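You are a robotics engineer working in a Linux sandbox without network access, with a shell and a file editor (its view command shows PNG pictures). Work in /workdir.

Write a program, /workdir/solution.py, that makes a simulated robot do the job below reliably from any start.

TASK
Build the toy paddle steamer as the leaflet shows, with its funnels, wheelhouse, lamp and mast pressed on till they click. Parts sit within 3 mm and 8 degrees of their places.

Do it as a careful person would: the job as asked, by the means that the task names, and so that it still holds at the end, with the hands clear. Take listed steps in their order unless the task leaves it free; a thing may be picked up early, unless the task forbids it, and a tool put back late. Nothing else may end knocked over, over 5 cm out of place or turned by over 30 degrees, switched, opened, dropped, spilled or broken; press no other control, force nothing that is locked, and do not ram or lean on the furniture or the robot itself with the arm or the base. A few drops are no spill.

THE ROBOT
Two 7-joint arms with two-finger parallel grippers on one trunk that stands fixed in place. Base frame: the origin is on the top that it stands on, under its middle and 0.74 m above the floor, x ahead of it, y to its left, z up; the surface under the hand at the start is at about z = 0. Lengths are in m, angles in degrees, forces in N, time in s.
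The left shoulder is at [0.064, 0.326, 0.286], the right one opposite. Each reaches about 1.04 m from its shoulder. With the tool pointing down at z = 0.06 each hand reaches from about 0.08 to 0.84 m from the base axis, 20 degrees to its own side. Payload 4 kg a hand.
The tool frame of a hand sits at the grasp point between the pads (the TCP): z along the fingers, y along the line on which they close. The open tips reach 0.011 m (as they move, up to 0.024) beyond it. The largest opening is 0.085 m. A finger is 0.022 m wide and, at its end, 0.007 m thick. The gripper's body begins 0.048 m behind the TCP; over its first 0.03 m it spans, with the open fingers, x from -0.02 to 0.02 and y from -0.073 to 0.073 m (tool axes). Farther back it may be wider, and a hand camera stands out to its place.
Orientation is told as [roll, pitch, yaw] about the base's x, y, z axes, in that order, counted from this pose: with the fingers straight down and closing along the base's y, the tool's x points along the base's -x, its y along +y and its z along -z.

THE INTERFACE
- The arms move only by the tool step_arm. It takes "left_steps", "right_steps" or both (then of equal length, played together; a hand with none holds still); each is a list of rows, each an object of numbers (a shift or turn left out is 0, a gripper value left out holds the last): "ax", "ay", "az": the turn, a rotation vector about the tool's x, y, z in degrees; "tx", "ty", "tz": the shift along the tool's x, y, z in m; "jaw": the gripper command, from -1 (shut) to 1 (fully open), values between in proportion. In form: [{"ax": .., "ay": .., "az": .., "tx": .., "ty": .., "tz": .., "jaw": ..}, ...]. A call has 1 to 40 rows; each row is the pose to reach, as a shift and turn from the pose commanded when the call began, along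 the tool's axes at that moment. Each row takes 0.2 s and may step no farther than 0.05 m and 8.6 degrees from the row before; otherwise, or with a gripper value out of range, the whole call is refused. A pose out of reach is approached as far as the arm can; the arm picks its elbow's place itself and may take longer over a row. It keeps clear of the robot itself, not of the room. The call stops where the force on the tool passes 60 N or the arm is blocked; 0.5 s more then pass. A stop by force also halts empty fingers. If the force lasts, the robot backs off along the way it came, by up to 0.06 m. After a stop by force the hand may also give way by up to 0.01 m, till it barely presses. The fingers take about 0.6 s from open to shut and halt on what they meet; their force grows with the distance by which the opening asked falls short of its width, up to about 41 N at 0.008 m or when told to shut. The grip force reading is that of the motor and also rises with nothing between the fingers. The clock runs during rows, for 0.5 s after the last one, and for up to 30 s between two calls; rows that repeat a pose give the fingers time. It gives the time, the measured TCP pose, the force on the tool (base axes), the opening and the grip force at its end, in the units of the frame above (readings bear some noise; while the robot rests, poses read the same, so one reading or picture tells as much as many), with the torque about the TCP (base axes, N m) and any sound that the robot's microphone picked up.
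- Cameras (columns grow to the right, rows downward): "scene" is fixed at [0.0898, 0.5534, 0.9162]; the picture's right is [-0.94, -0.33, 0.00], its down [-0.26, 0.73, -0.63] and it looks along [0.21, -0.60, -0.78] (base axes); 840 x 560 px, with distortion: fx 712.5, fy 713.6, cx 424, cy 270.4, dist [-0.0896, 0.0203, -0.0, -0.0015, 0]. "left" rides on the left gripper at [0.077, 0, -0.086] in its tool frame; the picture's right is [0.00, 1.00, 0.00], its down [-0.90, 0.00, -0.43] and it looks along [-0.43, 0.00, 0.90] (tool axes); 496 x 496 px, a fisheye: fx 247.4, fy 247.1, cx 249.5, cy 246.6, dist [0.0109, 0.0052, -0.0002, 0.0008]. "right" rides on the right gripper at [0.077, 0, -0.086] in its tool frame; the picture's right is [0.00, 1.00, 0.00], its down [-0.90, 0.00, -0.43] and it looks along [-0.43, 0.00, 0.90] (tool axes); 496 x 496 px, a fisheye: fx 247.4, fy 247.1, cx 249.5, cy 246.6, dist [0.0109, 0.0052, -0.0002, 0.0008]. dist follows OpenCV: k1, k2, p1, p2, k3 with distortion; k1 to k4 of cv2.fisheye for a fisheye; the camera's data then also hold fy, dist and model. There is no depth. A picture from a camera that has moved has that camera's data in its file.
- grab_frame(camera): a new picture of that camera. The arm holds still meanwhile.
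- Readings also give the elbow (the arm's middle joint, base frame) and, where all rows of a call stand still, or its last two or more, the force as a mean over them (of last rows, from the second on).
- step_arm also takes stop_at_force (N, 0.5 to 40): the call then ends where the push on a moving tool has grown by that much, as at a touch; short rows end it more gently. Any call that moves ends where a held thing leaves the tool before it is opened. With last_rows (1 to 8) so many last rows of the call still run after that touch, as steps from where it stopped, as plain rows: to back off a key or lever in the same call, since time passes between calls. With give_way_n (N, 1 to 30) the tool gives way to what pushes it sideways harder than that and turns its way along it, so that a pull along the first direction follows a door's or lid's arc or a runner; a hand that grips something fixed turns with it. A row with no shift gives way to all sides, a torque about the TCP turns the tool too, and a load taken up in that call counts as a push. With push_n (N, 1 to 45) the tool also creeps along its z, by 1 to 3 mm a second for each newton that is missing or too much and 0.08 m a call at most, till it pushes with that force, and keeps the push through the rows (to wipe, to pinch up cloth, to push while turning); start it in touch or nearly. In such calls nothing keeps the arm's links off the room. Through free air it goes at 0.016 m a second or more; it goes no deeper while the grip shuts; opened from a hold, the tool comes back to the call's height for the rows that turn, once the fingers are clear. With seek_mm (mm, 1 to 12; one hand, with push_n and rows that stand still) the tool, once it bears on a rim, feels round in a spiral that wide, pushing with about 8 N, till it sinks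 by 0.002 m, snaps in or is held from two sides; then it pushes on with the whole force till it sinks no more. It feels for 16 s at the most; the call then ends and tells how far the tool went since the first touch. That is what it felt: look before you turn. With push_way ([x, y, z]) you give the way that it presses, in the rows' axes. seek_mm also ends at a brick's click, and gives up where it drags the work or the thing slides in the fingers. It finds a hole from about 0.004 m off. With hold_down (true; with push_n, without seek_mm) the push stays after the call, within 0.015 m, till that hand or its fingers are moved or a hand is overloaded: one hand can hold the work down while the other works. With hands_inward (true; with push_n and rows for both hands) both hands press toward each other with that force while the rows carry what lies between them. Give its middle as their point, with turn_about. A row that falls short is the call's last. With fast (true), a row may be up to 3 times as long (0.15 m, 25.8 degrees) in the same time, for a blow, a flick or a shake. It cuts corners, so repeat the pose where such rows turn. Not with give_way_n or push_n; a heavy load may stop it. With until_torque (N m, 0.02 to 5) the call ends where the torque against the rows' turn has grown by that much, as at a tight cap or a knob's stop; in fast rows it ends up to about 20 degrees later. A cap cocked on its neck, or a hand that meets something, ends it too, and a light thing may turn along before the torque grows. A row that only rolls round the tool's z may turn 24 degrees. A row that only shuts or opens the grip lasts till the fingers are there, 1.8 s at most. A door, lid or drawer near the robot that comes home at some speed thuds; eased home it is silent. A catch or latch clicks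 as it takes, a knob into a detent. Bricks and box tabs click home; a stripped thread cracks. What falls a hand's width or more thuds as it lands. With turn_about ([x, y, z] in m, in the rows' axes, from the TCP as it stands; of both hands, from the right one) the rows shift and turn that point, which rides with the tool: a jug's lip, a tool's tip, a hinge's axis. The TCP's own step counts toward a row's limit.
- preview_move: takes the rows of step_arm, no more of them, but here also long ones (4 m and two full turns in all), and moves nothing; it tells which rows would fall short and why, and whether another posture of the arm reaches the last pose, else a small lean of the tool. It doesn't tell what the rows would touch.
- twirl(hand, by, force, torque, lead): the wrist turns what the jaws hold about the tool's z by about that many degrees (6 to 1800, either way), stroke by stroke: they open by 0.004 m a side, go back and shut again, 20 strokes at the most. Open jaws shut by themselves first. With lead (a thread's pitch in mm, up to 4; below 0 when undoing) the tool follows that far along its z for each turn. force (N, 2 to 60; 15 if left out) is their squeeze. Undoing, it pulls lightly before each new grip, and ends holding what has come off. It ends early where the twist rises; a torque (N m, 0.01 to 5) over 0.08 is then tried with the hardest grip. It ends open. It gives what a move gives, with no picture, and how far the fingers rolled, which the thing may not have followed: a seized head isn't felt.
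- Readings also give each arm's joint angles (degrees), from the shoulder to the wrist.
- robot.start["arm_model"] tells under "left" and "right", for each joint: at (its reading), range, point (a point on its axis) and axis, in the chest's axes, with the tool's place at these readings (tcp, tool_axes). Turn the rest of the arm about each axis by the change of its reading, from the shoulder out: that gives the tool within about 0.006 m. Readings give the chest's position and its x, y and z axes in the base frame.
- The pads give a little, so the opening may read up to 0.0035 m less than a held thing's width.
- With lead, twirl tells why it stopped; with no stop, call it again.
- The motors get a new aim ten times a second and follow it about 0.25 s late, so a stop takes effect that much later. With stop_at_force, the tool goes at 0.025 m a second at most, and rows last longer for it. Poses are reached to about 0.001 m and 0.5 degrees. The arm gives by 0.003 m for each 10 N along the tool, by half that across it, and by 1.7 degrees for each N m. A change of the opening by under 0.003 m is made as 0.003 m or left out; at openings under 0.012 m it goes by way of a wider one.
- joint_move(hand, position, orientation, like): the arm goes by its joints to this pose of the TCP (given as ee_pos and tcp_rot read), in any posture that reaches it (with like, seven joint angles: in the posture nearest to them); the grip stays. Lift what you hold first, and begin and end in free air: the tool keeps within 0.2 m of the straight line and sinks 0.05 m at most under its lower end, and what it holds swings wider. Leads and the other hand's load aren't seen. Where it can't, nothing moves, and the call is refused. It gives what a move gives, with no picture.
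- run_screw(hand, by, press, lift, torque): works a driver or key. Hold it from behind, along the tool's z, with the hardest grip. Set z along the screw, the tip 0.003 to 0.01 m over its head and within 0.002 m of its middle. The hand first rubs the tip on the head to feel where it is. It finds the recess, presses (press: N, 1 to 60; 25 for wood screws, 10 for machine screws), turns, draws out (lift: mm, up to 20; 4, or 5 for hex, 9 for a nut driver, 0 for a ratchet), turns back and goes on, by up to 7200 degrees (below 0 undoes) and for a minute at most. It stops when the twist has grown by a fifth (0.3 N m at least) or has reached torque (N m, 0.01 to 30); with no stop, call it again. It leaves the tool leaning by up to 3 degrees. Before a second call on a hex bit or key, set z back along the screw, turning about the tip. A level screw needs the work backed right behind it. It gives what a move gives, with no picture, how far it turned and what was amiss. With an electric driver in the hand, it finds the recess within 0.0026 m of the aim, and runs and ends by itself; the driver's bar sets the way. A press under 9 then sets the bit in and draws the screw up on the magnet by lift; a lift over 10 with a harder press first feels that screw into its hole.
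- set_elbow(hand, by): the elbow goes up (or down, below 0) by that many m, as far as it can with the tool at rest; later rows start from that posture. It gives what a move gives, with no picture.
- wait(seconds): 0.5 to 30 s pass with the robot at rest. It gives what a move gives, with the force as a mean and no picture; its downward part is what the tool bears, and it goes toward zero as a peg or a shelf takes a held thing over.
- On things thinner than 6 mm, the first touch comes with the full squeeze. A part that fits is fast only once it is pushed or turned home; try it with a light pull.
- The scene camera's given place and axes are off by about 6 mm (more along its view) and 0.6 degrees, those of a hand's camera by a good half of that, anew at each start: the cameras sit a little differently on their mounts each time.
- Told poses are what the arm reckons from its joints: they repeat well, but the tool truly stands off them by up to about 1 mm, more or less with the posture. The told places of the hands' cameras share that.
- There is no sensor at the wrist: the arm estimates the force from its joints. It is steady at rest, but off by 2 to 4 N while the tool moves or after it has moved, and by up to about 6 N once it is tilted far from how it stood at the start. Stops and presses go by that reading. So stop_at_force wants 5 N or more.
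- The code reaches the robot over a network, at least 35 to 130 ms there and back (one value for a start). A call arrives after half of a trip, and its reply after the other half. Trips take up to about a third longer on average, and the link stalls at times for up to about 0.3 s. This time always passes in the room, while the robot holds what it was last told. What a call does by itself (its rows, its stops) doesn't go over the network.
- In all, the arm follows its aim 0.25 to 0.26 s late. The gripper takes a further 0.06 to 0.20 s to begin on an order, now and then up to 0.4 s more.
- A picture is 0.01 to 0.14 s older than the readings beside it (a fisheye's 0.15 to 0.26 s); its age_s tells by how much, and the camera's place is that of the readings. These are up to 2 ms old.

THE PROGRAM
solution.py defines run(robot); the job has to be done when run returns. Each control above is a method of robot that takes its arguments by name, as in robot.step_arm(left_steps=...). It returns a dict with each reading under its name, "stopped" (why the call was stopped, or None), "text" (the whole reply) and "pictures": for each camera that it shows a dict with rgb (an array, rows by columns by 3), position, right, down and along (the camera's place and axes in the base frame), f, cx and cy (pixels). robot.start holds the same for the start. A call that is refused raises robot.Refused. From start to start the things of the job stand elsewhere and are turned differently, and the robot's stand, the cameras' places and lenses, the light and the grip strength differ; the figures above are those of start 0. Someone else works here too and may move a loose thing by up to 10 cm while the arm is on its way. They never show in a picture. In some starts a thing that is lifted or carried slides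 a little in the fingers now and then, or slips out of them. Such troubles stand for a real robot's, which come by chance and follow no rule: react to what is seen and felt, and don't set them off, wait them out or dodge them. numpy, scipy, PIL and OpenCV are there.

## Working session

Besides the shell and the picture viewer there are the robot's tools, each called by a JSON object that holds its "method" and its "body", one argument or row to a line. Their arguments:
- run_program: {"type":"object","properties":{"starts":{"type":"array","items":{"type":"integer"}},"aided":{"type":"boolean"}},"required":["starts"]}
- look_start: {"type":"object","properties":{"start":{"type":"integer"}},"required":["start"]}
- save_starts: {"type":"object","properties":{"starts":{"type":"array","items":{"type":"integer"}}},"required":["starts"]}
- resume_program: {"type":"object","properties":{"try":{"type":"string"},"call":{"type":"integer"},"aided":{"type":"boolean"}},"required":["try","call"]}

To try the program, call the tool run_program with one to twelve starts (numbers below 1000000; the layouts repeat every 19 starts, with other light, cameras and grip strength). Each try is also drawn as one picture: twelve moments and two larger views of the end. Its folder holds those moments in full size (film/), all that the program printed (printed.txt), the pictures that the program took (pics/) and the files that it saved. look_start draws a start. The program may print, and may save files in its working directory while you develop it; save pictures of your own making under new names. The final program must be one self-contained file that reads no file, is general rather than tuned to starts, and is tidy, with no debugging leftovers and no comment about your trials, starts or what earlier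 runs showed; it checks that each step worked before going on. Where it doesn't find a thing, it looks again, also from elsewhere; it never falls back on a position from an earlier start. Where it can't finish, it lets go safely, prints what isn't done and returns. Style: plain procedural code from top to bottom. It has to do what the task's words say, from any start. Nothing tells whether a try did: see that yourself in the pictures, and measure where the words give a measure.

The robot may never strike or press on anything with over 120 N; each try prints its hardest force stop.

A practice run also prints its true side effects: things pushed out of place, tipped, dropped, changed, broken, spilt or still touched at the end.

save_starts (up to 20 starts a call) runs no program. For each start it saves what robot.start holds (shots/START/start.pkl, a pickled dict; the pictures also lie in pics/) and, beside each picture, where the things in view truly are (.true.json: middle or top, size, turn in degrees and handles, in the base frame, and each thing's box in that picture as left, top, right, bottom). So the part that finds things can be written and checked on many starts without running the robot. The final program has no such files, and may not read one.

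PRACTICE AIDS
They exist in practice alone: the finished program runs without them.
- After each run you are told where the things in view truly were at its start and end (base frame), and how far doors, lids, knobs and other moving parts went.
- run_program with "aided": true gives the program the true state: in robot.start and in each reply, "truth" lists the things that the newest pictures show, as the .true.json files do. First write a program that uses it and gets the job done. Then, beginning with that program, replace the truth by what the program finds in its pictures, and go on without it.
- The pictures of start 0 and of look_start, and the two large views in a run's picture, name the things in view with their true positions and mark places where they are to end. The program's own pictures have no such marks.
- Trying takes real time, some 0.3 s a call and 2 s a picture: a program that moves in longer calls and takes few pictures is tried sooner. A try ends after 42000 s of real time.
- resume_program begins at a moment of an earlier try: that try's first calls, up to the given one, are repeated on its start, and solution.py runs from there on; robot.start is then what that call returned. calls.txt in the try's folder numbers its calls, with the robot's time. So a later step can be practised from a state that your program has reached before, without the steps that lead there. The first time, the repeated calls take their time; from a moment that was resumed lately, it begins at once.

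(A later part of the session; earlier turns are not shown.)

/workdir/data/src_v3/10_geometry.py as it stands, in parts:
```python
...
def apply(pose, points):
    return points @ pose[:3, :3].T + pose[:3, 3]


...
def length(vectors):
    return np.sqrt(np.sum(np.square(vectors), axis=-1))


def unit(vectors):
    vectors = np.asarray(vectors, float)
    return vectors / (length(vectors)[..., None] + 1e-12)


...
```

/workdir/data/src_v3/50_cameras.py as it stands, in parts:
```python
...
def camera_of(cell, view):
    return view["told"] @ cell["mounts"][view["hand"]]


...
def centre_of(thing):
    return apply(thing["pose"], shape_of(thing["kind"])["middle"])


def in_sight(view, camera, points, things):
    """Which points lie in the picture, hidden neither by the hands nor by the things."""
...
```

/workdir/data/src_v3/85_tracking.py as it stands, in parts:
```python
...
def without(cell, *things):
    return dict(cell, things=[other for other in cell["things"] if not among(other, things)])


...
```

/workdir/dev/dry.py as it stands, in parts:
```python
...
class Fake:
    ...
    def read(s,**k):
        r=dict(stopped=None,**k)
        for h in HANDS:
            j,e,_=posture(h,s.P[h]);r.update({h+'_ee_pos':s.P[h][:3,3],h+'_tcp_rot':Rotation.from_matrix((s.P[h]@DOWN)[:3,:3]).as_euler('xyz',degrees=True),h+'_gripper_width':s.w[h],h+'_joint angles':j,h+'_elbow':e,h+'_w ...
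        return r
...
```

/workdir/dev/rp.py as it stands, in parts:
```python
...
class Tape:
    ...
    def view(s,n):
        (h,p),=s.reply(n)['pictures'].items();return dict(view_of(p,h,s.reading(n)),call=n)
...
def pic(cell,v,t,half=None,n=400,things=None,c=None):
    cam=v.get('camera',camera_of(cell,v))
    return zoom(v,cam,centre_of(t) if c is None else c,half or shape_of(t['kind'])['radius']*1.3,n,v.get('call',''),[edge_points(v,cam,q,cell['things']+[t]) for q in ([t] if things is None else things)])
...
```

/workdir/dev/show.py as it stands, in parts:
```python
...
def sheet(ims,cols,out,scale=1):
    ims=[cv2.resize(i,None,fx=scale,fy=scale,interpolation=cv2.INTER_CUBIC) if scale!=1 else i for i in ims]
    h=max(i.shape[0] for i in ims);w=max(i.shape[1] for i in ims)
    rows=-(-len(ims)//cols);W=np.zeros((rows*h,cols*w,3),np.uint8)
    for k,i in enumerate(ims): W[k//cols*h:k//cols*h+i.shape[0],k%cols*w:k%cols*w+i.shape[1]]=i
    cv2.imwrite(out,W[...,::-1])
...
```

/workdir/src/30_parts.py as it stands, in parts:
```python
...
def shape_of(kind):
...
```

```bash
cd /workdir; cat dev/rp.py dev/mk.py dev/wrap.py dev/ed.py; ls dev
```

```text
exec(open('/workdir/dev/lib.py').read());exec(open('/workdir/dev/wrap.py').read());OFFLINE=True;UNTIL=99;time.sleep=lambda s:0
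class Refused(Exception): pass
class Tape:
    Refused=Refused
    def __init__(s,run,n=0):
        s.dir=glob.glob(f'/workdir/runs/{run}')[0];s.rec=pickle.load(open(s.dir+'/rec.pkl','rb'));s.n=n;s.start=s.reading(n)
        fs=[f for f in sorted(glob.glob(s.dir+'/pics/*.png'),key=lambda f:int(f.split('/')[-1].split('_')[0])) if '/000_' not in f];ks=sorted(k for k in s.rec if s.rec[k][0]=='grab_frame')
        s.pics=dict(zip(ks,fs)) if min(s.rec)==1 else dict(zip(ks[::-1],fs[::-1]))
    def reading(s,n):
        for k in range(n,0,-1):
            if k in s.rec and not isinstance(s.rec[k][1],str) and 'clock' in s.rec[k][1] and 'left_ee_pos' in s.rec[k][1]: return s.rec[k][1]
        return pickle.load(open(s.dir+'/start.pkl','rb'))
    def reply(s,n):
        out=s.rec[n][1]
        if isinstance(out,str): raise Refused(out)
        return dict(out,pictures={c:dict(p,rgb=cv2.imread(s.pics[n])[...,::-1]) for c,p in out['pictures'].items()})
    def view(s,n):
        (h,p),=s.reply(n)['pictures'].items();return dict(view_of(p,h,s.reading(n)),call=n)
    def cell(s,n): return undump(open(f'{s.dir}/cell{n}.pkl','rb').read(),Spy(s,n),s.pics)
    def __getattr__(s,name):
        def f(**k):
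            s.n+=1
            if s.n not in s.rec or s.rec[s.n][0]!=name or s.n>STOP: print('tape ends',s.n,name);raise SystemExit
            return s.reply(s.n)
        return f
STOP=9999
def replay(run,n,stop):
    global STOP;STOP=stop;T=Tape(run,n);cell=T.cell(n)
    try:
        while 1:
            if not do_step(cell,len(cell['boat'])): break
    except SystemExit: pass
    return T,cell
def pic(cell,v,t,half=None,n=400,things=None,c=None):
    cam=v.get('camera',camera_of(cell,v))
    return zoom(v,cam,centre_of(t) if c is None else c,half or shape_of(t['kind'])['radius']*1.3,n,v.get('call',''),[edge_points(v,cam,q,cell['things']+[t]) for q in ([t] if things is None else things)])
def raw(v): return np.clip(v['rgb']*1.15,0,255).astype('uint8')
import re
def first(run):
    T=Tape(run,0);n=min(int(re.findall(r'cell(\d+)',f)[0]) for f in glob.glob(T.dir+'/cell*.pkl'));p,T.pics=T.pics,{};c=T.cell(n);T.pics=p
    return T,c,[T.view(k) for k in sorted(p) if k<=n][-12:]
# mk.py [until] [run call] : dev build ; mk.py final : clean build
import sys,glob,base64
a=sys.argv[1:];s=''.join(open(f).read() for f in sorted(glob.glob('/workdir/src/*.py'))).rstrip()+'\n'
if a!=['final']:
    s+=open('/workdir/dev/wrap.py').read()+f"UNTIL={a[0] if a else 99}\n"
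    s+=f"CALL={a[2]};STATE={base64.b64encode(open(f'/workdir/runs/{a[1]}/cell{a[2]}.pkl','rb').read())!r}\n" if len(a)>1 else "CALL=0;STATE=None\n"
compile(s,'s','exec');open('/workdir/solution.py','w').write(s)


# ======== development wrapper
import resource,time,pickle,base64,io,sys,traceback
np.set_printoptions(precision=1,suppress=True,linewidth=200)
T0=time.time()
def say(*a):
    if OFFLINE: print(*a,flush=True)
    else:
        with open('log.txt','a') as f: print(*a,file=f)
class Spy:
    def __init__(s,r,n=0): s.r=r;s.n=n;s.start=r.start;s.Refused=r.Refused;s.rec={}
    def __getattr__(s,name):
        def f(**k):
            try: out=getattr(s.r,name)(**k)
            except s.Refused as e:
                s.n+=1;s.rec[s.n]=(name,str(e));say('   ',s.n,name,'REFUSED',str(e)[:200]);raise
            s.n+=1;s.rec[s.n]=(name,dict(out,pictures={c:{a:b for a,b in p.items() if a!='rgb'} for c,p in out.get('pictures',{}).items()}))
            if name=='grab_frame' or (name=='wait' and not out.get('heard')): return out
            h=k.get('hand') or ('left' if 'left_steps' in k else 'right');rows=k.get(h+'_steps',[])
            if name=='preview_move': say('   ',s.n,out['text'][:200]);return out
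            P=tool_pose(out,h);fr=[x.name for x in traceback.extract_stack()[:-1] if x.name not in('move','<lambda>','w','command')][-1]
            extra={a:str(b)[:110] for a,b in out.items() if not a.startswith(('left_','right_','left joints','right joints','chest','text','clock','pictures','truth','stopped in','head pan','stops so far')) and b is not None}
            say('   ',s.n,f"{out['clock']:.0f}s/{time.time()-T0:.0f}",h[0],fr,len(rows),P[:3,3]*1e3,'F',np.round(out[h+'_wrist_force']),f"w{out[h+'_gripper_width']*1e3:.1f}",f"el{length(posture(h,P)[1]-out[h+'_elbow'])*1e3:.0f}",*([extra] if extra else []))
            return out
        return f
class Pk(pickle.Pickler):
    def persistent_id(s,o):
        if isinstance(o,Spy): return 'robot'
        if isinstance(o,dict) and 'rgb' in o and 'told' in o: return {k:v for k,v in o.items() if k not in('rgb','maps')}
def dump(o,f):
    with open(f,'wb') as g: Pk(g).dump(o)
def undump(data,robot,pics=None):
    class U(pickle.Unpickler):
        def persistent_load(s,p):
            if p=='robot': return robot
            im=cv2.imread(pics[p['call']]) if pics and p['call'] in pics else None
            return dict(p,maps={},rgb=cv2.GaussianBlur(im[...,::-1].astype(np.float32),(0,0),0.6) if im is not None else None)
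    cell=U(io.BytesIO(data)).load()
    for t in cell['things']:
        if 'views' in t: t['views']=[v for v in t['views'] if v['rgb'] is not None]
    return cell
def after(name,g,before=None):
    if name not in globals(): return
    f=globals()[name]
    def w(*a,**k):
        st=before(*a,**k) if before else time.process_time();out=f(*a,**k);g(st,out,*a,**k);return out
    globals()[name]=w
def rel(a,b): d=inverse(a)@b;return f"{d[:3,3]*1e3} {np.degrees(rotation_between(np.eye(4),d))}"
after('look',lambda st,out,cell,h:out.update(call=cell['robot'].n))
after('plan_move',lambda st,p,cell,t,*a,**k:say('  plan',t['kind'],p and (round(float(p['cost']),2),p['hand'],p['play'],round(angle(p['pick'][:3,2],-Z)),round(angle(p['place'][:3,2],-Z))),f'{time.process_time()-st:.1f}s'))
after('look_closely',lambda st,ok,cell,t,*a,**k:say('  close',cell['robot'].n,ok,round(t['score'],2),centre_of(t)*1e3,'moved',rel(st,nearest_twin(t['kind'],t['pose'],st))),lambda cell,t,*a,**k:t['pose'])
def _off(cell,t):
    n=cell.get('step',0)
    return 'off '+rel(nearest_twin(t['kind'],place_of(cell,n),t['pose']),t['pose']) if n and t['kind']==STEPS[n][0] else ''
after('measure_in_hand',lambda st,ok,cell,t,*a,**k:say('  held',ok,round(t['score'],2),'hull',rel(st[0],cell['boat'][0]['pose']),'slid',rel(st[2],t['pose']@inverse(st[1])@st[2]),_off(cell,t)),lambda cell,t,*a,**k:(cell['boat'][0]['pose'],t['pose'],pose_of(cell,t['hand'])@shift(0,0,.018)))
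after('inspect',lambda st,ok,cell,t,step,*a,**k:say('  seen',t['kind'],ok,in_place(cell,t,step),round(t['score'],2),'hull',rel(st,cell['boat'][0]['pose']),_off(dict(cell,step=step),t)),lambda cell,*a,**k:cell['boat'][0]['pose'])
after('lower_onto_peg',lambda st,out,*a,**k:say(f'  short {out:.1f}'))
for _n in ('forget','set_down','press_with_fingertips'): after(_n,lambda *a,**k:None,lambda cell,t,*a,_n=_n,**k:say('  !'+_n,t['kind']))
for _n in ('survey_again','start_afresh'): after(_n,lambda *a,**k:None,lambda *a,_n=_n,**k:say('  !'+_n))
after('find_missing',lambda st,out,cell,*a,**k:say('  found',f'{time.process_time()-st[1]:.0f}s','; '.join(f"{t['kind']} {t['score']:.2f} {np.round(centre_of(t)*1e3).astype(int)} {angle(t['pose'][:3,2],Z):.0f}" for t in cell['things'] if not among(t,st[0]))),lambda cell,*a,**k:(list(cell['things']),time.process_time()))
after('true_up',lambda st,out,cell,h,step:say('  aside',(inverse(cell['boat'][0]['pose'])@place_of(cell,step))[:2,3]*1e3,'yaws',[round(float(heading(cell['boat'][i]['pose'][:3,0])),1) for i in (0,2,4)]))
after('axle_offset',lambda st,out,cell:say(f'  axle offset {out*1e3:.1f}',cell['robot'].n))
after('centre_axle',lambda *a:None,lambda cell:_step(cell,0))
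def _step(cell,step,*a,**k):
    cell['step']=step;say('STEP',step,STEPS[step][0],'call',cell['robot'].n,'MB',resource.getrusage(0).ru_maxrss//1024)
    if not OFFLINE: dump(cell,f"cell{cell['robot'].n}.pkl");pickle.dump(cell['robot'].rec,open('rec.pkl','wb'))
    if step>=UNTIL: raise SystemExit
after('do_step',lambda *a,**k:None,_step)
DROPS=0
_move=move
def move(cell,hand,corners,*a,**k):
    held=held_by(cell,hand)
    if DROPS and held and sys._getframe(1).f_code.co_name=='travel' and sys._getframe(2).f_code.co_name=='line_up':
        if 'dice' not in cell:
            cell['dice']=np.random.default_rng(int(abs(cell['boat'][0]['pose'][0,3])*1e9)%10**6);cell['drops']=set(cell['dice'].choice(np.arange(1,18),DROPS,replace=False).tolist());say('  !drops',cell['drops'])
        if cell['step'] in cell['drops']:
            cell['drops'].remove(cell['step']);n=max(1,int(len(corners)*cell['dice'].uniform(0,.8)));_move(cell,hand,corners[:n]);say('  !DROP',held[0]['kind'],centre_of(held[0])*1e3)
            _move(cell,hand,[cell['aims'][hand]],opening=held[0]['width']+.012);return False
    return _move(cell,hand,corners,*a,**k)
_run,_survey=run,survey
def survey(cell,*a):
    if not STATE: return _survey(cell,*a)
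    cell.update(undump(base64.b64decode(STATE),cell['robot'],PICS),reading=cell['reading'],aims=cell['aims'])
    exec(PATCH)
    return True
def run(robot):
    spy=Spy(robot,CALL)
    if not OFFLINE: pickle.dump({k:v for k,v in robot.start.items() if k!='pictures'},open('start.pkl','wb'))
    try: _run(spy)
    except SystemExit: pass
    finally:
        if not OFFLINE: pickle.dump(spy.rec,open('rec.pkl','wb'))
PATCH='';OFFLINE=False;PICS=None
import re
def sub(f,*pairs):
    import glob;f=glob.glob('/workdir/src/'+f+'*')[0] if len(f)<4 else f
    s=open(f).read()
    for a,b in zip(pairs[::2],pairs[1::2]):
        assert a in s,(f,a)
        s=s.replace(a,b)
    open(f,'w').write(s)
def func(name,new):
    import glob
    f=[f for f in glob.glob('/workdir/src/*.py') if '\ndef '+name+'(' in open(f).read()];assert len(f)==1,(name,f);f=f[0]
    s=open(f).read();a=s.index('\ndef '+name+'(')+1;m=re.search(r'\n\n\n|\n*\Z',s[a:])
    open(f,'w').write(s[:a]+new.strip('\n')+s[a+m.start():] if new else s[:a]+s[a+m.end():])
ax.py
ax2.py
base.py
cal0.pkl
cal0.py
cal1.py
col0.py
col1.py
col2.py
dbg.py
det0.py
det1.py
dry.py
e1.py
e2.py
e3.py
e4.py
e5.py
e6.py
ed.py
ev.py
leaf.py
lib.py
mk.py
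mv.py
pad0.py
plan0.py
res0.py
res1.py
res2.py
res3.py
rp.py
sf.py
show.py
shp.py
shp1.py
shp2.py
white.py
wrap.py
```

```bash
cd /workdir; ls runs/021_start127; grep -v "^  *fit" runs/021_start127/log.txt | tail -60
```

```text
calls.txt
cell119.pkl
cell303.pkl
cell39.pkl
cell71.pkl
cell97.pkl
film
film.png
log.txt
pics
printed.txt
rec.pkl
solution.py
start.pkl
  plan upper deck None 5.8s
  !forget upper deck
  !survey_again
    213 608s/2139 l travel 32 [554.5 314.  270.2] F [-0.  3. -2.] w84.8 el25
    216 611s/2143 l travel 10 [373.8 273.9 230.2] F [1. 1. 1.] w84.8 el17
    219 615s/2146 l travel 8 [264.3 194.4 210.3] F [-0.  1.  2.] w84.8 el33
    222 620s/2151 r park 16 [ 379.6 -472.7  240.7] F [ 1. -0.  0.] w84.8 el59
    223 622s/2153 l travel 10 [345.3  23.8 200.3] F [-0.  2. -1.] w84.8 el54
    226 627s/2157 l travel 16 [334.6  54.6 199.9] F [-1. -0. -1.] w84.8 el7
    229 632s/2162 l travel 17 [345.2  24.1 200.1] F [-1.  1.  0.] w84.8 el25
    232 641s/2170 r travel 33 [ 555.6 -365.7  270.1] F [ 0. -2.  1.] w84.8 el1
    235 644s/2174 r travel 10 [ 374.7 -325.6  230.3] F [ 0. -1.  2.] w84.8 el6
    238 648s/2177 r travel 8 [ 265.  -246.   209.4] F [ 2. -1.  2.] w84.8 el15
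    241 653s/2182 l park 17 [379.8 472.7 240.3] F [0. 2. 0.] w84.8 el50
    242 656s/2184 r travel 10 [345.5 -75.8 200. ] F [-0. -1.  0.] w84.8 el32
    245 661s/2189 r travel 16 [ 335.2 -106.3  200.1] F [ 1. -1. -0.] w84.8 el3
    248 666s/2194 r travel 17 [345.6 -76.  200.1] F [-0. -1. -1.] w84.8 el28
  !forget mast
  found 68s upper deck 0.66 [302  -5  98] 7; mast 0.75 [ 405 -281   50] 0
  plan upper deck (2.17, 'right', 0.006, 7, 0) 1.1s
    251 701s/2375 r travel 16 [300.9  -4.9 151.4] F [ 0. -1.  0.] w66.0 el6
  !forget upper deck
  close 253 False 0.66 [302.3  -4.9  98. ] moved [ 0. -0.  0.] [-0. -0.  0.]
  !survey_again
    254 719s/2409 l travel 32 [563.6 359.3 269.8] F [-0.  1. -2.] w84.8 el12
    257 722s/2412 l travel 10 [382.7 319.3 230. ] F [-0.  2. -0.] w84.8 el11
    260 726s/2416 l travel 8 [273.1 239.1 209.7] F [-0.  2. -0.] w84.8 el21
    263 731s/2421 r park 18 [ 379.5 -473.1  240.2] F [ 2.  2. -2.] w66.0 el37
    264 734s/2423 l travel 10 [353.4  69.3 200. ] F [-1.  2. -1.] w84.8 el41
    267 739s/2427 l travel 16 [342.9  99.9 199.7] F [1. 1. 1.] w84.8 el1
    270 744s/2432 l travel 17 [353.5  69.  200.1] F [-1.  2.  1.] w84.8 el29
    273 750s/2438 r travel 23 [ 563.2 -320.1  269.8] F [-1. -1.  0.] w84.8 el6
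    276 754s/2441 r travel 10 [ 382.4 -280.2  229.5] F [-1. -1.  0.] w84.8 el9
    279 757s/2444 r travel 8 [ 272.5 -201.2  209.7] F [ 2.  0. -1.] w84.8 el22
    282 762s/2448 l park 15 [379.5 472.6 239.6] F [-0.  1.  0.] w84.8 el50
    283 765s/2450 r travel 10 [353.3 -30.7 200.1] F [-0. -2. -0.] w84.8 el37
    286 770s/2455 r travel 16 [343.1 -60.7 200.2] F [-1. -2.  0.] w84.8 el8
    289 775s/2459 r travel 17 [352.3 -31.  200.1] F [ 1. -1.  1.] w84.8 el47
  !forget mast
  found 72s upper deck 0.67 [304  -3  96] 1; mast 0.74 [ 405 -281   50] 0
  plan upper deck (1.92, 'right', 0.006, 1, 0) 0.9s
    292 810s/2671 r travel 16 [303.4  -3.4 149.4] F [ 1. -0.  2.] w66.0 el3
  close 294 True 0.66 [303.6  -5.3  96.9] moved [2.1 0.2 0.7] [0.8 0.6 0.1]
  plan upper deck (1.46, 'right', 0.006, 2, 0) 0.5s
    295 823s/2709 r take 2 [302.9  -5.4 140.4] F [ 1. -3.  1.] w66.0 el2
    296 824s/2710 r take 6 [303.3  -5.4 110.7] F [ 1. -2. -0.] w66.0 el2
    297 826s/2713 r set_fingers 1 [303.2  -5.5 110.6] F [-0. -2.  0.] w43.9 el2
    298 826s/2715 r set_fingers 1 [303.2  -5.5 110.6] F [-0. -2.  0.] w66.0 el2
    299 827s/2717 r rise 1 [303.1  -5.6 149.9] F [ 2. -0. -1.] w66.0 el1
  plan upper deck (1.98, 'left', 0.006, 2, 0) 0.8s
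    300 833s/2726 r park 18 [ 380.5 -472.9  240.2] F [ 2.  1. -0.] w66.0 el34
    301 841s/2733 l travel 37 [303.5  -5.4 149.8] F [-1.  1.  1.] w66.0 el9
  !forget upper deck
  close 303 False 0.66 [303.6  -5.3  96.9] moved [0. 0. 0.] [-0.  0.  0.]
STEP 0 hull call 303 MB 278
    304 852s/2763 l look_across 23 [259.4  25.1 133.7] F [ 0. -0.  0.] w84.8 el3
    307 861s/2780 r look_across 20 [ 248.9 -135.5  112.5] F [1. 1. 2.] w84.8 el10
  axle offset 0.3 309
    310 871s/2803 l park 20 [379.6 473.6 239.7] F [-1.  1. -0.] w84.8 el46
    311 875s/2806 r park 15 [ 380.4 -472.1  240.5] F [ 1.  2. -1.] w84.8 el43
```

```bash
cd /workdir; awk '/STEP 4/,0' runs/021_start127/log.txt | grep -v "travel\|park" | head -50; cat dev/lib.py | head -60
```

```text
STEP 4 upper deck call 119 MB 239
  plan upper deck (6.4, 'left', 0.006, 15, 15) 2.3s
  close 123 True 0.96 [ 201.4 -316.6   17.7] moved [0.8 0.5 0. ] [-0.1  0.1  0.1]
  plan upper deck (5.9, 'left', 0.006, 15, 15) 1.1s
    124 339s/1281 l take 2 [ 200.9 -315.6   60.9] F [-1.  0. -0.] w66.4 el118
    125 341s/1282 l take 6 [ 200.8 -315.7   32.2] F [0. 2. 1.] w66.4 el117
    126 342s/1283 l set_fingers 1 [ 200.9 -315.4   32.8] F [-1.  1.  0.] w54.0 el116
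    127 344s/1285 l rise 3 [ 201.3 -315.2   57.8] F [ 0.  1. -2.] w54.0 el116
    128 345s/1287 l raise_elbow 0 [ 201.4 -315.1   57.7] F [ 0.  2. -1.] w54.0 el52
    130 354s/1297 l set_fingers 1 [306.3  -5.9 145.6] F [-0.  1. -0.] w58.8 el40
    131 355s/1298 l rise 4 [306.6  -5.5 196.1] F [-1.  1. -0.] w58.8 el39
  !forget upper deck
  !survey_again
  !forget funnel top
  !forget mast
  found 74s upper deck 0.68 [313  -4 111] 45; funnel top 0.81 [159 267  15] 180; mast 0.68 [ 405 -282   50] 0
  plan upper deck None 4.1s
  plan upper deck None 5.3s
  plan upper deck None 3.5s
  plan upper deck None 5.0s
  close 171 True 0.95 [312.6  -4.2 110.8] moved [-0.2 -0.1 -0.3] [0. 0. 0.]
  plan upper deck None 4.2s
  plan upper deck None 6.6s
  plan upper deck None 4.5s
  plan upper deck None 6.6s
  !forget upper deck
  !survey_again
  !forget funnel top
  !forget mast
  found 97s upper deck 0.71 [313  -4 111] 46; funnel top 0.78 [159 268  15] 0; mast 0.78 [ 405 -281   50] 0
  plan upper deck None 3.9s
  plan upper deck None 5.9s
  plan upper deck None 4.1s
  plan upper deck None 5.3s
  close 212 True 1.11 [312.9  -4.4 110.9] moved [0.1 0.3 0.1] [ 0.  0. -0.]
  plan upper deck None 4.7s
  plan upper deck None 5.7s
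  plan upper deck None 4.6s
  plan upper deck None 5.8s
  !forget upper deck
  !survey_again
  !forget mast
  found 68s upper deck 0.66 [302  -5  98] 7; mast 0.75 [ 405 -281   50] 0
  plan upper deck (2.17, 'right', 0.006, 7, 0) 1.1s
  !forget upper deck
  close 253 False 0.66 [302.3  -4.9  98. ] moved [ 0. -0.  0.] [-0. -0.  0.]
  !survey_again
  !forget mast
  found 72s upper deck 0.67 [304  -3  96] 1; mast 0.74 [ 405 -281   50] 0
  plan upper deck (1.92, 'right', 0.006, 1, 0) 0.9s
import time,glob,sys,pickle,json
sys.path.insert(0,'/workdir/dev')
for f in sorted(glob.glob('/workdir/src/*.py')): exec(compile(open(f).read(),f,'exec'))
from show import sheet
np.set_printoptions(precision=2,suppress=True,linewidth=190)
NAMES={'paddle wheel axle':'axle','main deck':'main deck','boat saloon':'saloon','upper deck':'upper deck','funnel top':'funnel top','wheelhouse roof':'roof','lifeboat':'lifeboat','lifebuoy ring':'ring','cargo barrel':'barrel','boat flag':'flag','boat funnel':'funnel','boat wheelhouse':'wheelhouse','boat lamp':'lamp','boat mast':'mast'}
def truth(s):
    seen={}
    for c in ('scene','left','right'):
        for t in json.load(open(f'/workdir/shots/{s}/pics/000_{c}.true.json'))['things']:
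            if t['name'] in NAMES: seen[(t['name'],tuple(t['centre']))]=t
    out=[]
    for t in seen.values():
        k=NAMES[t['name']]
        if k=='ring': k='orange ring' if t['centre'][1]>0 else 'white ring'
        out.append(dict(t,kind=k))
    return out
def survey_views(s):
    return [view_of(p,p['cam'],p['reading']) for p in pickle.load(open(f'/workdir/data/survey{s}.pkl','rb'))]
def zoom(view,camera,t,half,n=300,label='',pts=None,gain=1.25):
    o=camera[:3,3];a=unit(t-o);r=np.cross(a,Z)
    r=unit(r) if length(r)>.15 else unit(camera[:3,0]-a*(a@camera[:3,0]));d=np.cross(a,r)
    u,v=np.meshgrid(np.linspace(-half,half,n),np.linspace(-half,half,n))
    im=np.clip(sample(view['rgb'],project(view,camera,t+u[...,None]*r+v[...,None]*d),cv2.INTER_CUBIC)*gain,0,255).astype(np.uint8)
    for P,col in zip(pts or [],[(0,255,255),(255,0,255),(0,255,0),(255,255,0)]*9):
        q=P-o;D=length(t-o)
        for x,y in zip((q@r/(q@a)*D/half+1)*(n-1)/2,(q@d/(q@a)*D/half+1)*(n-1)/2):
            if 0<=x<n-1 and 0<=y<n-1: im[int(x*0+y+.5),int(x+.5)]=col;im[int(y+.5),int(x+.5)-1]=col
    cv2.putText(im,str(label),(3,12),0,0.42,(0,0,0),3);cv2.putText(im,str(label),(3,12),0,0.42,(255,255,255),1)
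    return im
def edge_points(view,camera,thing,things):
    sh=shape_of(thing['kind']);ch=facing_edges(sh,apply(inverse(thing['pose']),camera[:3,3]))
    P=apply(thing['pose'],sh['points'][ch]);return P[in_sight(view,camera,P,things)]
def the(cell,kind): return next((t for t in cell['things'] if t['kind']==kind),None)
```

View /workdir/pics/a.png

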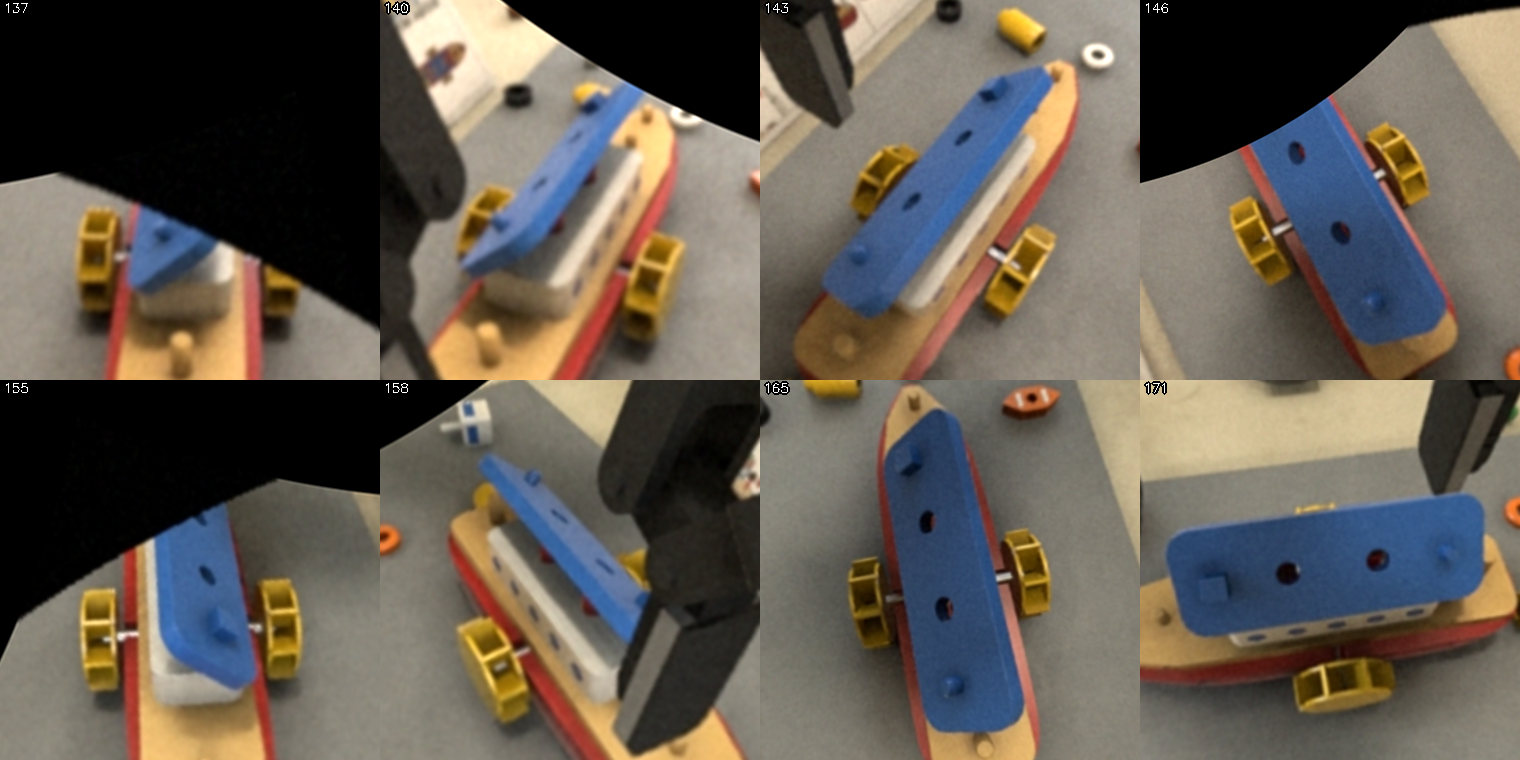

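```bash
cd /workdir; export OMP_NUM_THREADS=1; awk '/STEP 9/,/STEP 10/' runs/021_start120/log.txt | grep -v "travel\|park\| press " | cut -c1-170 | head -40; cat > /tmp/a.py <<'E'
exec(open('/workdir/dev/rp.py').read())
ims=[]
for run in ('021_start120','021_start119'):
    T=Tape(run,0);ns=sorted(int(re.findall(r'cell(\d+)',f)[0]) for f in glob.glob(T.dir+'/cell*.pkl'))
    cell=T.cell(ns[-1]);t=cell['boat'][9]
    vs=[T.view(k) for k in sorted(T.pics) if k>ns[9]]
    c=centre_of(t)
    for d in ([0,-1,0.4],[0.5,1,.5],[1,0,.4],[-1,0,.4]):
        def sc(v):
            cam=camera_of(cell,v);p=apply(t['pose'],shape_of('wheelhouse')['skin'][::20])
            return in_sight(v,cam,p,without(cell,t)['things']).mean()*max(0,unit(cam[:3,3]-c)@unit(d))**3/length(cam[:3,3]-c)
        v=max(vs,key=sc);ims.append(pic(cell,v,t,0.045,380,things=[]))
sheet(ims,4,'pics/a.png')
E
python /tmp/a.py
```

```text
STEP 9 wheelhouse call 279 MB 242
  plan wheelhouse None 0.3s
  plan wheelhouse (4.24, 'left', 0.006, 49, 67) 0.9s
  close 282 True 0.95 [287.3 364.2  15.4] moved [-0.8  0.   0.5] [-3.   0.3 -1.5]
  plan wheelhouse None 0.2s
  plan wheelhouse (3.79, 'left', 0.006, 49, 67) 1.1s
    283 798s/2101 l take 2 [285.3 374.4  74.3] F [-2.  2.  1.] w46.0 el75
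    284 800s/2103 l take 9 [285.2 374.6  29.5] F [-2.  4.  1.] w46.0 el87
    285 801s/2104 l set_fingers 1 [285.1 374.5  29.6] F [-1.  4.  1.] w34.0 el87
    286 802s/2106 l rise 3 [284.9 374.2  54.4] F [-0.  4. -1.] w34.0 el81
  !set_down wheelhouse
    289 823s/2142 l set_down 10 [340.3 231.   34.3] F [-1. -1. -1.] w34.0 el134 {'stopped': 'stopped in row 10 (left hand): the force on the tool changed by as much as wa
    290 824s/2144 l set_fingers 1 [340.3 231.   34.2] F [-1. -1. -2.] w39.2 el134
    291 825s/2146 l rise 4 [339.8 231.2  84.3] F [ 0.  1. -4.] w39.2 el132
  plan wheelhouse (1.39, 'left', 0.006, 7, 7) 0.2s
    292 828s/2148 l raise_elbow 0 [339.8 231.1  84.1] F [-1.  2. -3.] w39.2 el68
  close 296 True 0.97 [355.5 239.7  31. ] moved [-0.   0.1 -0.1] [ -0.3  -0.2 179.4]
  plan wheelhouse (0.92, 'left', 0.006, 7, 8) 0.2s
    297 846s/2171 l take 2 [357.7 241.2  87.8] F [-1.  1.  2.] w46.0 el52
    298 849s/2173 l take 10 [357.9 240.7  42.1] F [-2.  2.  3.] w46.0 el49
    299 850s/2175 l set_fingers 1 [357.9 240.7  42.2] F [-2.  2.  4.] w34.0 el49
    300 851s/2177 l rise 3 [357.8 241.1  67.7] F [ 0.  1. -2.] w34.0 el51
    305 867s/2201 r look_across 15 [ 412.4 -118.7  153.6] F [ 1. -0. -3.] w85.2 el48
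  held True 1.26 hull [0.5 0.6 0. ] [ 0.  -0.  -0.4] slid [0.5 0.  0.4] [-0.2  0.4 -0.1] off [-0.4 -1.2 16. ] [-0.2 -0.6 -0. ]
    308 872s/2219 l down 7 [305.1 -62.  130.4] F [-1.  2.  2.] w34.0 el15
    309 873s/2223 l down 3 [305.6 -62.7 128.4] F [-2.  2.  8.] w34.0 el14
  short 1.2
    325 889s/2279 l set_fingers 1 [306.4 -64.5 127.2] F [-1.  2.  0.] w38.8 el15
    326 890s/2280 l rise 4 [306.2 -62.9 173.1] F [-2.  2. -2.] w38.8 el16
  seen wheelhouse True True 1.33 hull [ 1.   0.4 -0. ] [-0.  -0.   0.1] off [0.4 0.  0.5] [ 0.   0.2 -0. ]
STEP 10 roof call 330 MB 242
```

View /workdir/pics/a.png

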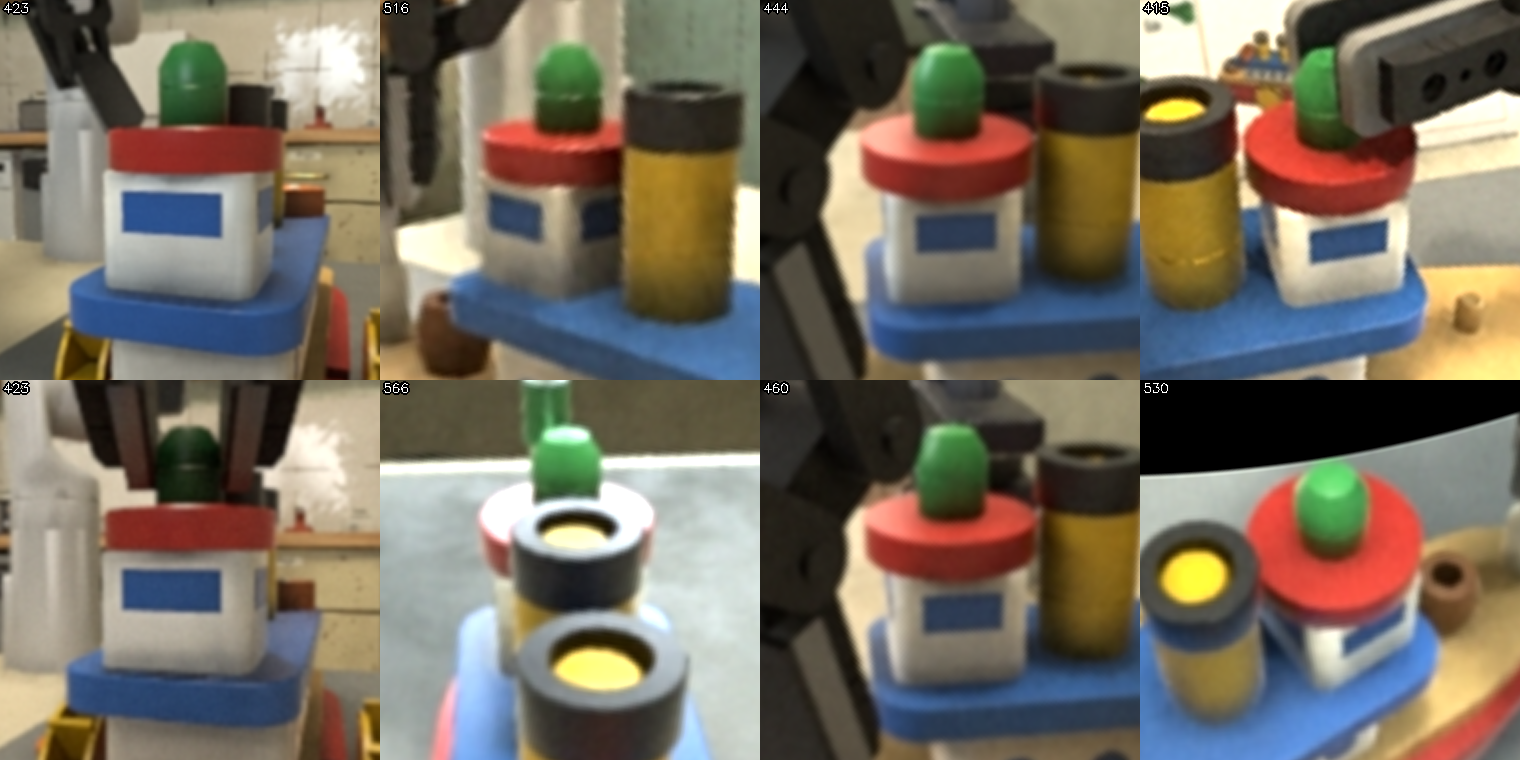

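```bash
cd /workdir; awk '/STEP 6/,/STEP 9/' runs/021_start120/log.txt | grep -v " press " | cut -c1-230 | head -120
```

```text
STEP 6 funnel call 170 MB 242
  plan funnel (4.07, 'right', 0.006, 17, 83) 6.0s
    171 365s/1291 r travel 19 [ 365.5 -211.8   76.7] F [-1. -2. -0.] w35.6 el47
  close 173 True 1.01 [ 361.9 -208.1   21. ] moved [-0.1  0.  -0.3] [-0.3  0.  -0. ]
  plan funnel (3.4, 'right', 0.006, 10, 83) 3.0s
    174 374s/1307 r take 3 [ 363.6 -210.4   68.5] F [ 1. -0.  0.] w35.6 el36
    175 376s/1308 r take 6 [ 362.3 -210.5   41.2] F [-1. -1. -0.] w35.6 el39
    176 377s/1311 r set_fingers 1 [ 362.2 -210.5   41.2] F [-1. -1. -0.] w23.6 el39
    177 378s/1313 r rise 3 [ 362.6 -210.4   66. ] F [ 1. -2. -1.] w23.6 el34
    178 382s/1320 l park 17 [379.3 472.8 240.6] F [-1.  1. -1.] w29.2 el64
    179 388s/1330 r travel 26 [321.6 -40.1 142.8] F [-0. -2. -2.] w23.6 el50 {'stopped': 'stopped in row 26 (right hand): the arm was blocked; the commanded pose is now the measured one', 'the right wrist leant on something, up to
  !start_afresh
    180 391s/1334 l park 9 [234.7 633.3 240.8] F [0. 0. 2.] w29.2 el85
    181 392s/1337 r travel 4 [321.1 -40.4 142.7] F [-0. -3. -2.] w23.6 el49
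    184 401s/1355 l look_across 20 [291.  114.6 135.3] F [-1.  3.  3.] w84.8 el33
  held True 1.22 hull [ 0.3 -0.2  0. ] [ 0.  -0.  -0.1] slid [ 0.3 -0.2  0.1] [-0.1  0.2 -0.4] off [ 0.1  0.9 25. ] [ 0.5 -0.2  0. ]
    187 406s/1365 r down 7 [320.1 -41.7 130. ] F [-1. -3. -1.] w23.6 el49 {'the right wrist leant on something, up to 11 N': ''}
    188 408s/1371 r down 5 [320.1 -41.1 119.6] F [ 0. -2.  5.] w23.6 el50 {'the right wrist leant on something, up to 24 N': ''}
  short 1.9
    194 414s/1392 r set_fingers 1 [320.1 -41.2 118.2] F [ 1. -0. -2.] w28.8 el50
    195 415s/1393 r rise 4 [320.6 -41.  166.4] F [ 1. -3. -3.] w28.8 el50
  seen funnel True True 1.02 hull [-0.2 -0.   0. ] [ 0. -0.  0.] off [ 0.2 -0.5  0.9] [-0.1 -0.2 -0. ]
STEP 7 funnel top call 199 MB 242
  plan funnel top (2.76, 'left', 0.006, 45, 45) 2.8s
    200 424s/1414 l travel 14 [ 66.2 231.9  57.4] F [-1. -1.  2.] w38.0 el51
  close 202 True 1.07 [  6.8 262.3   6. ] moved [-53.5  26.1  -0. ] [-0. -0. -0.]
  plan funnel top (2.67, 'left', 0.006, 45, 45) 2.6s
    203 432s/1430 l travel 13 [ 33.2 237.2  68.2] F [ 0.  1. -2.] w38.0 el17 {'left hand out of reach, approached as far as the arm can': "row 7 (row 7: the arm would meet the robot's body; short by 0.009 m and 10.0 degrees)"}
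  !start_afresh
    204 437s/1435 r park 25 [ 233.4 -632.3  241.6] F [ 1.  1. -1.] w28.8 el25
    205 442s/1439 l park 21 [379.5 473.  239.8] F [-1.  1.  1.] w38.0 el77
    206 445s/1442 l straighten 0 [379.7 473.2 240.1] F [-2.  0. -0.] w38.0 el3
  plan funnel top (4.22, 'left', 0.006, 45, 45) 6.0s
    207 462s/1474 l travel 39 [ 22.4 206.6  93.1] F [ 0.  0. -0.] w38.0 el280 {'left hand out of reach, approached as far as the arm can': "row 33 (row 33: the arm would meet the robot's body; short by 0.013 m and 4.0 degrees)"}
  !start_afresh
    208 462s/1475 r park 2 [ 234.3 -632.8  242.1] F [-0.  0. -1.] w28.8 el24
    209 471s/1482 l park 39 [379.9 472.1 240.4] F [-1.  1.  1.] w38.0 el63
  plan funnel top (4.23, 'right', 0.006, 38, 38) 5.3s
    210 485s/1509 r travel 40 [476.  -69.3 157.7] F [ 1.  0. -0.] w37.6 el49
    211 490s/1512 r travel 29 [124.9 237.2  76.2] F [-1. -2.  1.] w37.6 el101 {'right hand out of reach, approached as far as the arm can': "row 22 (row 22: the arm would meet the robot's body; short by 0.004 m and 1.0 degrees)"}
  !start_afresh
    212 492s/1514 l park 9 [235.6 632.5 240.5] F [ 0.  2. -0.] w38.0 el35
    213 498s/1519 r park 27 [ 379.9 -473.4  238.1] F [ 0. -2.  1.] w37.6 el6
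  plan funnel top (4.36, 'right', 0.006, 45, 45) 6.9s
    214 513s/1553 r travel 32 [ 69.3 244.4  72. ] F [-1. -1.  1.] w37.6 el82 {'right hand out of reach, approached as far as the arm can': "row 29 (row 29: the arm would meet the robot's body; short by 0.028 m and 2.0 degrees)"}
  !start_afresh
    215 514s/1554 l park 2 [235.1 633.1 241.5] F [-2.  2. -2.] w38.0 el33
    216 522s/1560 r park 28 [ 379.1 -472.2  239.9] F [-0. -0. -0.] w37.6 el179
    217 526s/1564 r straighten 0 [ 378.9 -472.4  239.7] F [-1. -0. -1.] w37.6 el7
  plan funnel top (5.56, 'left', 0.006, 45, 45) 7.4s
    218 542s/1594 l travel 40 [127.  164.2 123.9] F [-0.  1. -1.] w38.0 el231
    219 544s/1596 l travel 21 [ 54.7 183.5 100.3] F [-0.  1. -1.] w38.0 el273 {'left hand out of reach, approached as far as the arm can': "row 8 (row 8: the arm would meet the robot's body; short by 0.007 m and 3.0 degrees)"}
  !start_afresh
    220 547s/1598 r park 9 [ 234.5 -633.1  239.5] F [ 0. -0.  0.] w37.6 el14
    221 556s/1605 l park 40 [380.2 455.7 240.8] F [-1.  1.  1.] w38.0 el68
    222 556s/1606 l park 1 [379.5 473.4 240.8] F [-2.  0. -0.] w38.0 el67
  plan funnel top (6.54, 'left', 0.006, 45, 45) 9.8s
    223 575s/1635 l travel 40 [ 12.1 227.5  79.2] F [ 0. -2.  1.] w38.0 el286 {'left hand out of reach, approached as far as the arm can': "row 39 (row 39: the arm would meet the robot's body; short by 0.01 m and 4.0 degrees)"}
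    224 575s/1636 l travel 4 [ 12.  227.3  79.2] F [ 0. -2.  1.] w38.0 el286 {'left hand out of reach, approached as far as the arm can': "row 1 (row 1: the arm would meet the robot's body; short by 0.014 m and 7.0 degrees)"}
  !start_afresh
    225 576s/1637 r park 2 [ 234.8 -632.7  239.6] F [-1. -0. -0.] w37.6 el14
    226 585s/1644 l park 39 [379.8 472.  241. ] F [0. 1. 0.] w38.0 el70
    227 588s/1646 l straighten 0 [379.9 472.  241. ] F [-1.  2. -1.] w38.0 el6
  plan funnel top (5.84, 'right', 0.006, 38, 38) 8.8s
    228 605s/1683 r travel 40 [ 505.9 -315.   171.4] F [-0.  1.  1.] w37.6 el50
    229 614s/1690 r travel 40 [287.4 163.6 123.1] F [-1.  2.  1.] w37.6 el147
    230 617s/1693 r travel 21 [ 89.5 246.   72.4] F [ 2. -1. -2.] w37.6 el164 {'right hand out of reach, approached as far as the arm can': "row 14 (row 14: the arm would meet the robot's body; short by 0.004 m and 1.0 degrees)"}
  !start_afresh
    231 620s/1696 l park 9 [234.5 633.  239.7] F [-1.  1.  0.] w38.0 el13
    232 621s/1697 r park 29 [ 89.6 246.4  74.2] F [ 2. -0. -2.] w37.6 el164 {'right hand out of reach, approached as far as the arm can': "row 1 (row 1: the arm would meet the robot's body; short by 0.005 m and 0.0 degrees)"}
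  plan funnel top (6.52, 'right', 0.0025, 38, 38) 11.2s
    233 634s/1731 r raise_elbow 0 [ 89.7 246.4  74.6] F [-0. -2. -2.] w37.6 el62
    234 635s/1733 r travel 10 [ 89.6 246.5  74.6] F [-0. -2. -2.] w30.8 el62 {'right hand out of reach, approached as far as the arm can': "row 2 (row 2: the arm would meet the robot's body; short by 0.013 m and 4.0 degrees)"}
  !start_afresh
    235 636s/1733 l park 2 [235.2 633.6 240.1] F [-0. -1. -0.] w38.0 el14
    236 642s/1739 r park 29 [ 379.7 -471.7  240.4] F [-1.  0.  0.] w30.8 el4
  plan funnel top (6.25, 'right', 0.006, 38, 38) 10.6s
    237 662s/1765 r travel 31 [  2.1 255.6  57. ] F [-0. -0.  1.] w37.6 el97
  close 239 True 0.25 [  7.7 261.5   6. ] moved [ 0.7 -1.   0. ] [-0.  0. -0.]
  plan funnel top (5.93, 'right', 0.006, 38, 38) 11.3s
    240 688s/1868 r take 2 [  3.5 254.6  46.7] F [0. 0. 1.] w37.6 el113
    241 690s/1869 r take 4 [  3.2 255.1  28.9] F [ 1. -0.  1.] w37.6 el112
    242 691s/1870 r set_fingers 1 [  3.2 255.1  28.8] F [ 1. -0.  1.] w25.6 el111
    243 692s/1872 r rise 3 [  2.9 254.3  54.1] F [-0. -2.  0.] w25.6 el112
    244 693s/1873 r raise_elbow 0 [  2.7 254.3  53.6] F [-1. -2.  0.] w25.6 el112 {'right hand out of reach, approached as far as the arm can': 'row 1'}
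    245 698s/1880 r travel 22 [307.7   9.4 175.7] F [-0. -2.  0.] w25.6 el335
    248 709s/1906 l look_across 29 [374.3 141.3 139.8] F [-2.  1.  1.] w85.2 el17
  held True 1.31 hull [-0.3 -0.3 -0. ] [-0.  -0.   0.4] slid [0.4 0.4 0.7] [-0.1  0.  -0.7] off [ 0.9  0.5 17.3] [-0.2 -0.6  0. ]
    251 714s/1918 r down 7 [307.8   9.8 163.9] F [ 1.  0. -0.] w25.6 el332
    252 715s/1920 r down 3 [308.5   9.2 159. ] F [ 0. -1.  3.] w25.6 el335
  short 0.6
    253 716s/1922 r set_fingers 1 [307.3   9.1 157.1] F [ 2. -1. -0.] w30.4 el335
    254 717s/1923 r rise 4 [307.3   9.8 207.1] F [ 2. -3. -2.] w30.4 el343
  seen funnel top True True 1.18 hull [-0.1  0.1  0. ] [ 0. -0.  0.] off [0.6 0.4 0.8] [ 0.2 -0.3  0. ]
STEP 8 funnel top call 258 MB 242
  plan funnel top (1.89, 'right', 0.006, 15, 15) 3.8s
    259 729s/1948 r raise_elbow 0 [307.1   9.2 207.1] F [ 1. -0. -1.] w30.4 el54
    260 736s/1954 r travel 33 [ 268.7 -376.1   66.6] F [ 0. -0.  1.] w37.6 el55
  close 262 True 0.7 [ 269.7 -374.8   15. ] moved [ 0.9 -0.1  0. ] [-3.8  0.2 -0. ]
  plan funnel top (1.47, 'right', 0.006, 19, 23) 2.9s
    263 756s/2022 r take 2 [ 270.8 -375.3   56.5] F [ 0. -2. -1.] w37.6 el59
    264 758s/2023 r take 4 [ 269.7 -375.    38.2] F [ 1. -2. -0.] w37.6 el58
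    265 759s/2025 r set_fingers 1 [ 269.7 -375.    38.2] F [ 1. -2. -0.] w25.6 el58
    266 760s/2026 r rise 3 [ 269.8 -375.4   64. ] F [ 0. -2. -2.] w25.6 el58
    267 765s/2033 r travel 24 [307.4 -28.1 175.5] F [ 2. -0. -0.] w25.6 el35
  held True 0.82 hull [-0.4 -0.1  0. ] [-0. -0. -0.] slid [ 0.4 -0.5 -0.1] [ 0.7 -1.1 -2.6] off [  1.7   0.9 -16.9] [ 2.   0.8 -0. ]
    272 773s/2052 r down 7 [306.6 -26.7 164. ] F [ 2. -1. -2.] w25.6 el42
    273 774s/2055 r down 3 [306.4 -26.7 160.1] F [ 1. -0.  3.] w25.6 el43
  short 1.3
    274 776s/2058 r set_fingers 1 [306.3 -26.9 160. ] F [ 2.  0. -2.] w30.4 el43
    275 777s/2059 r rise 4 [306.3 -27.4 209.1] F [ 0. -1. -1.] w30.4 el36
  seen funnel top True True 1.09 hull [-0.2 -0.   0. ] [ 0. -0. -0.] off [ 0.2 -0.3 -0.3] [ 0.3  0.3 -0. ]
STEP 9 wheelhouse call 279 MB 242
```

```bash
cd /workdir; awk '/STEP 4/,/STEP 5/' runs/021_start123/log.txt | grep -v " press " | cut -c1-260 | head -40
```

```text
STEP 4 upper deck call 106 MB 240
  plan upper deck (5.72, 'left', 0.006, 9, 15) 2.6s
    107 258s/1027 r park 15 [ 380.4 -471.9  239.7] F [ 2. -1.  1.] w85.3 el23
    108 263s/1031 l travel 23 [ 140.8 -243.2   76. ] F [-1.  0.  1.] w66.2 el62
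  close 110 True 1.05 [ 139.7 -243.4   16.8] moved [-0.7  0.5 -0.2] [-0.   0.2 -0.1]
  plan upper deck (5.27, 'left', 0.006, 9, 15) 1.7s
    111 274s/1063 l take 2 [ 142.1 -243.6   66.2] F [ 1. -1. -0.] w66.2 el61
    112 276s/1065 l take 7 [ 141.9 -243.7   32.4] F [ 1. -1.  1.] w66.2 el64
    113 277s/1067 l set_fingers 1 [ 141.8 -243.7   32.6] F [ 0. -0.  2.] w54.0 el64
    114 278s/1068 l rise 3 [ 142.2 -243.5   58. ] F [ 2. -2. -2.] w54.0 el63
    115 282s/1073 l travel 16 [304.1   0.3 146.2] F [ 0. -1.  2.] w54.0 el100
    118 290s/1092 r look_across 16 [413.6 -69.3 158. ] F [ 1. -0.  1.] w85.3 el4
  held True 1.1 hull [ 0.3  0.2 -0. ] [ 0. -0.  0.] slid [-0.4  0.5 -0.5] [ 0.1 -0.2 -0. ] off [-1.3 -0.7 37.5] [-0.1  0.1  0.1]
    121 297s/1105 l down 10 [304.6  -1.6 129.3] F [0. 0. 2.] w54.0 el102
    122 298s/1110 l down 7 [304.7  -1.4 109.8] F [-1. -2.  6.] w54.0 el102
  short 0.9
    123 300s/1114 l set_fingers 1 [303.5  -1.8 110.6] F [-0. -0.  2.] w63.4 el102 {'stopped': 'stopped in row 1 (left hand): the force on the tool passed its limit at 60 N (the readings are from after the '}
    124 301s/1116 l rise 4 [303.3  -1.4 160.9] F [-1. -2.  0.] w54.4 el95
  seen upper deck True True 1.03 hull [-0.4 -1.4 -0. ] [ 0.  -0.  -1.6] off [ 0.1 -0.6  0.6] [-0.2 -0.   1.5]
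STEP 5 funnel call 128 MB 240
```

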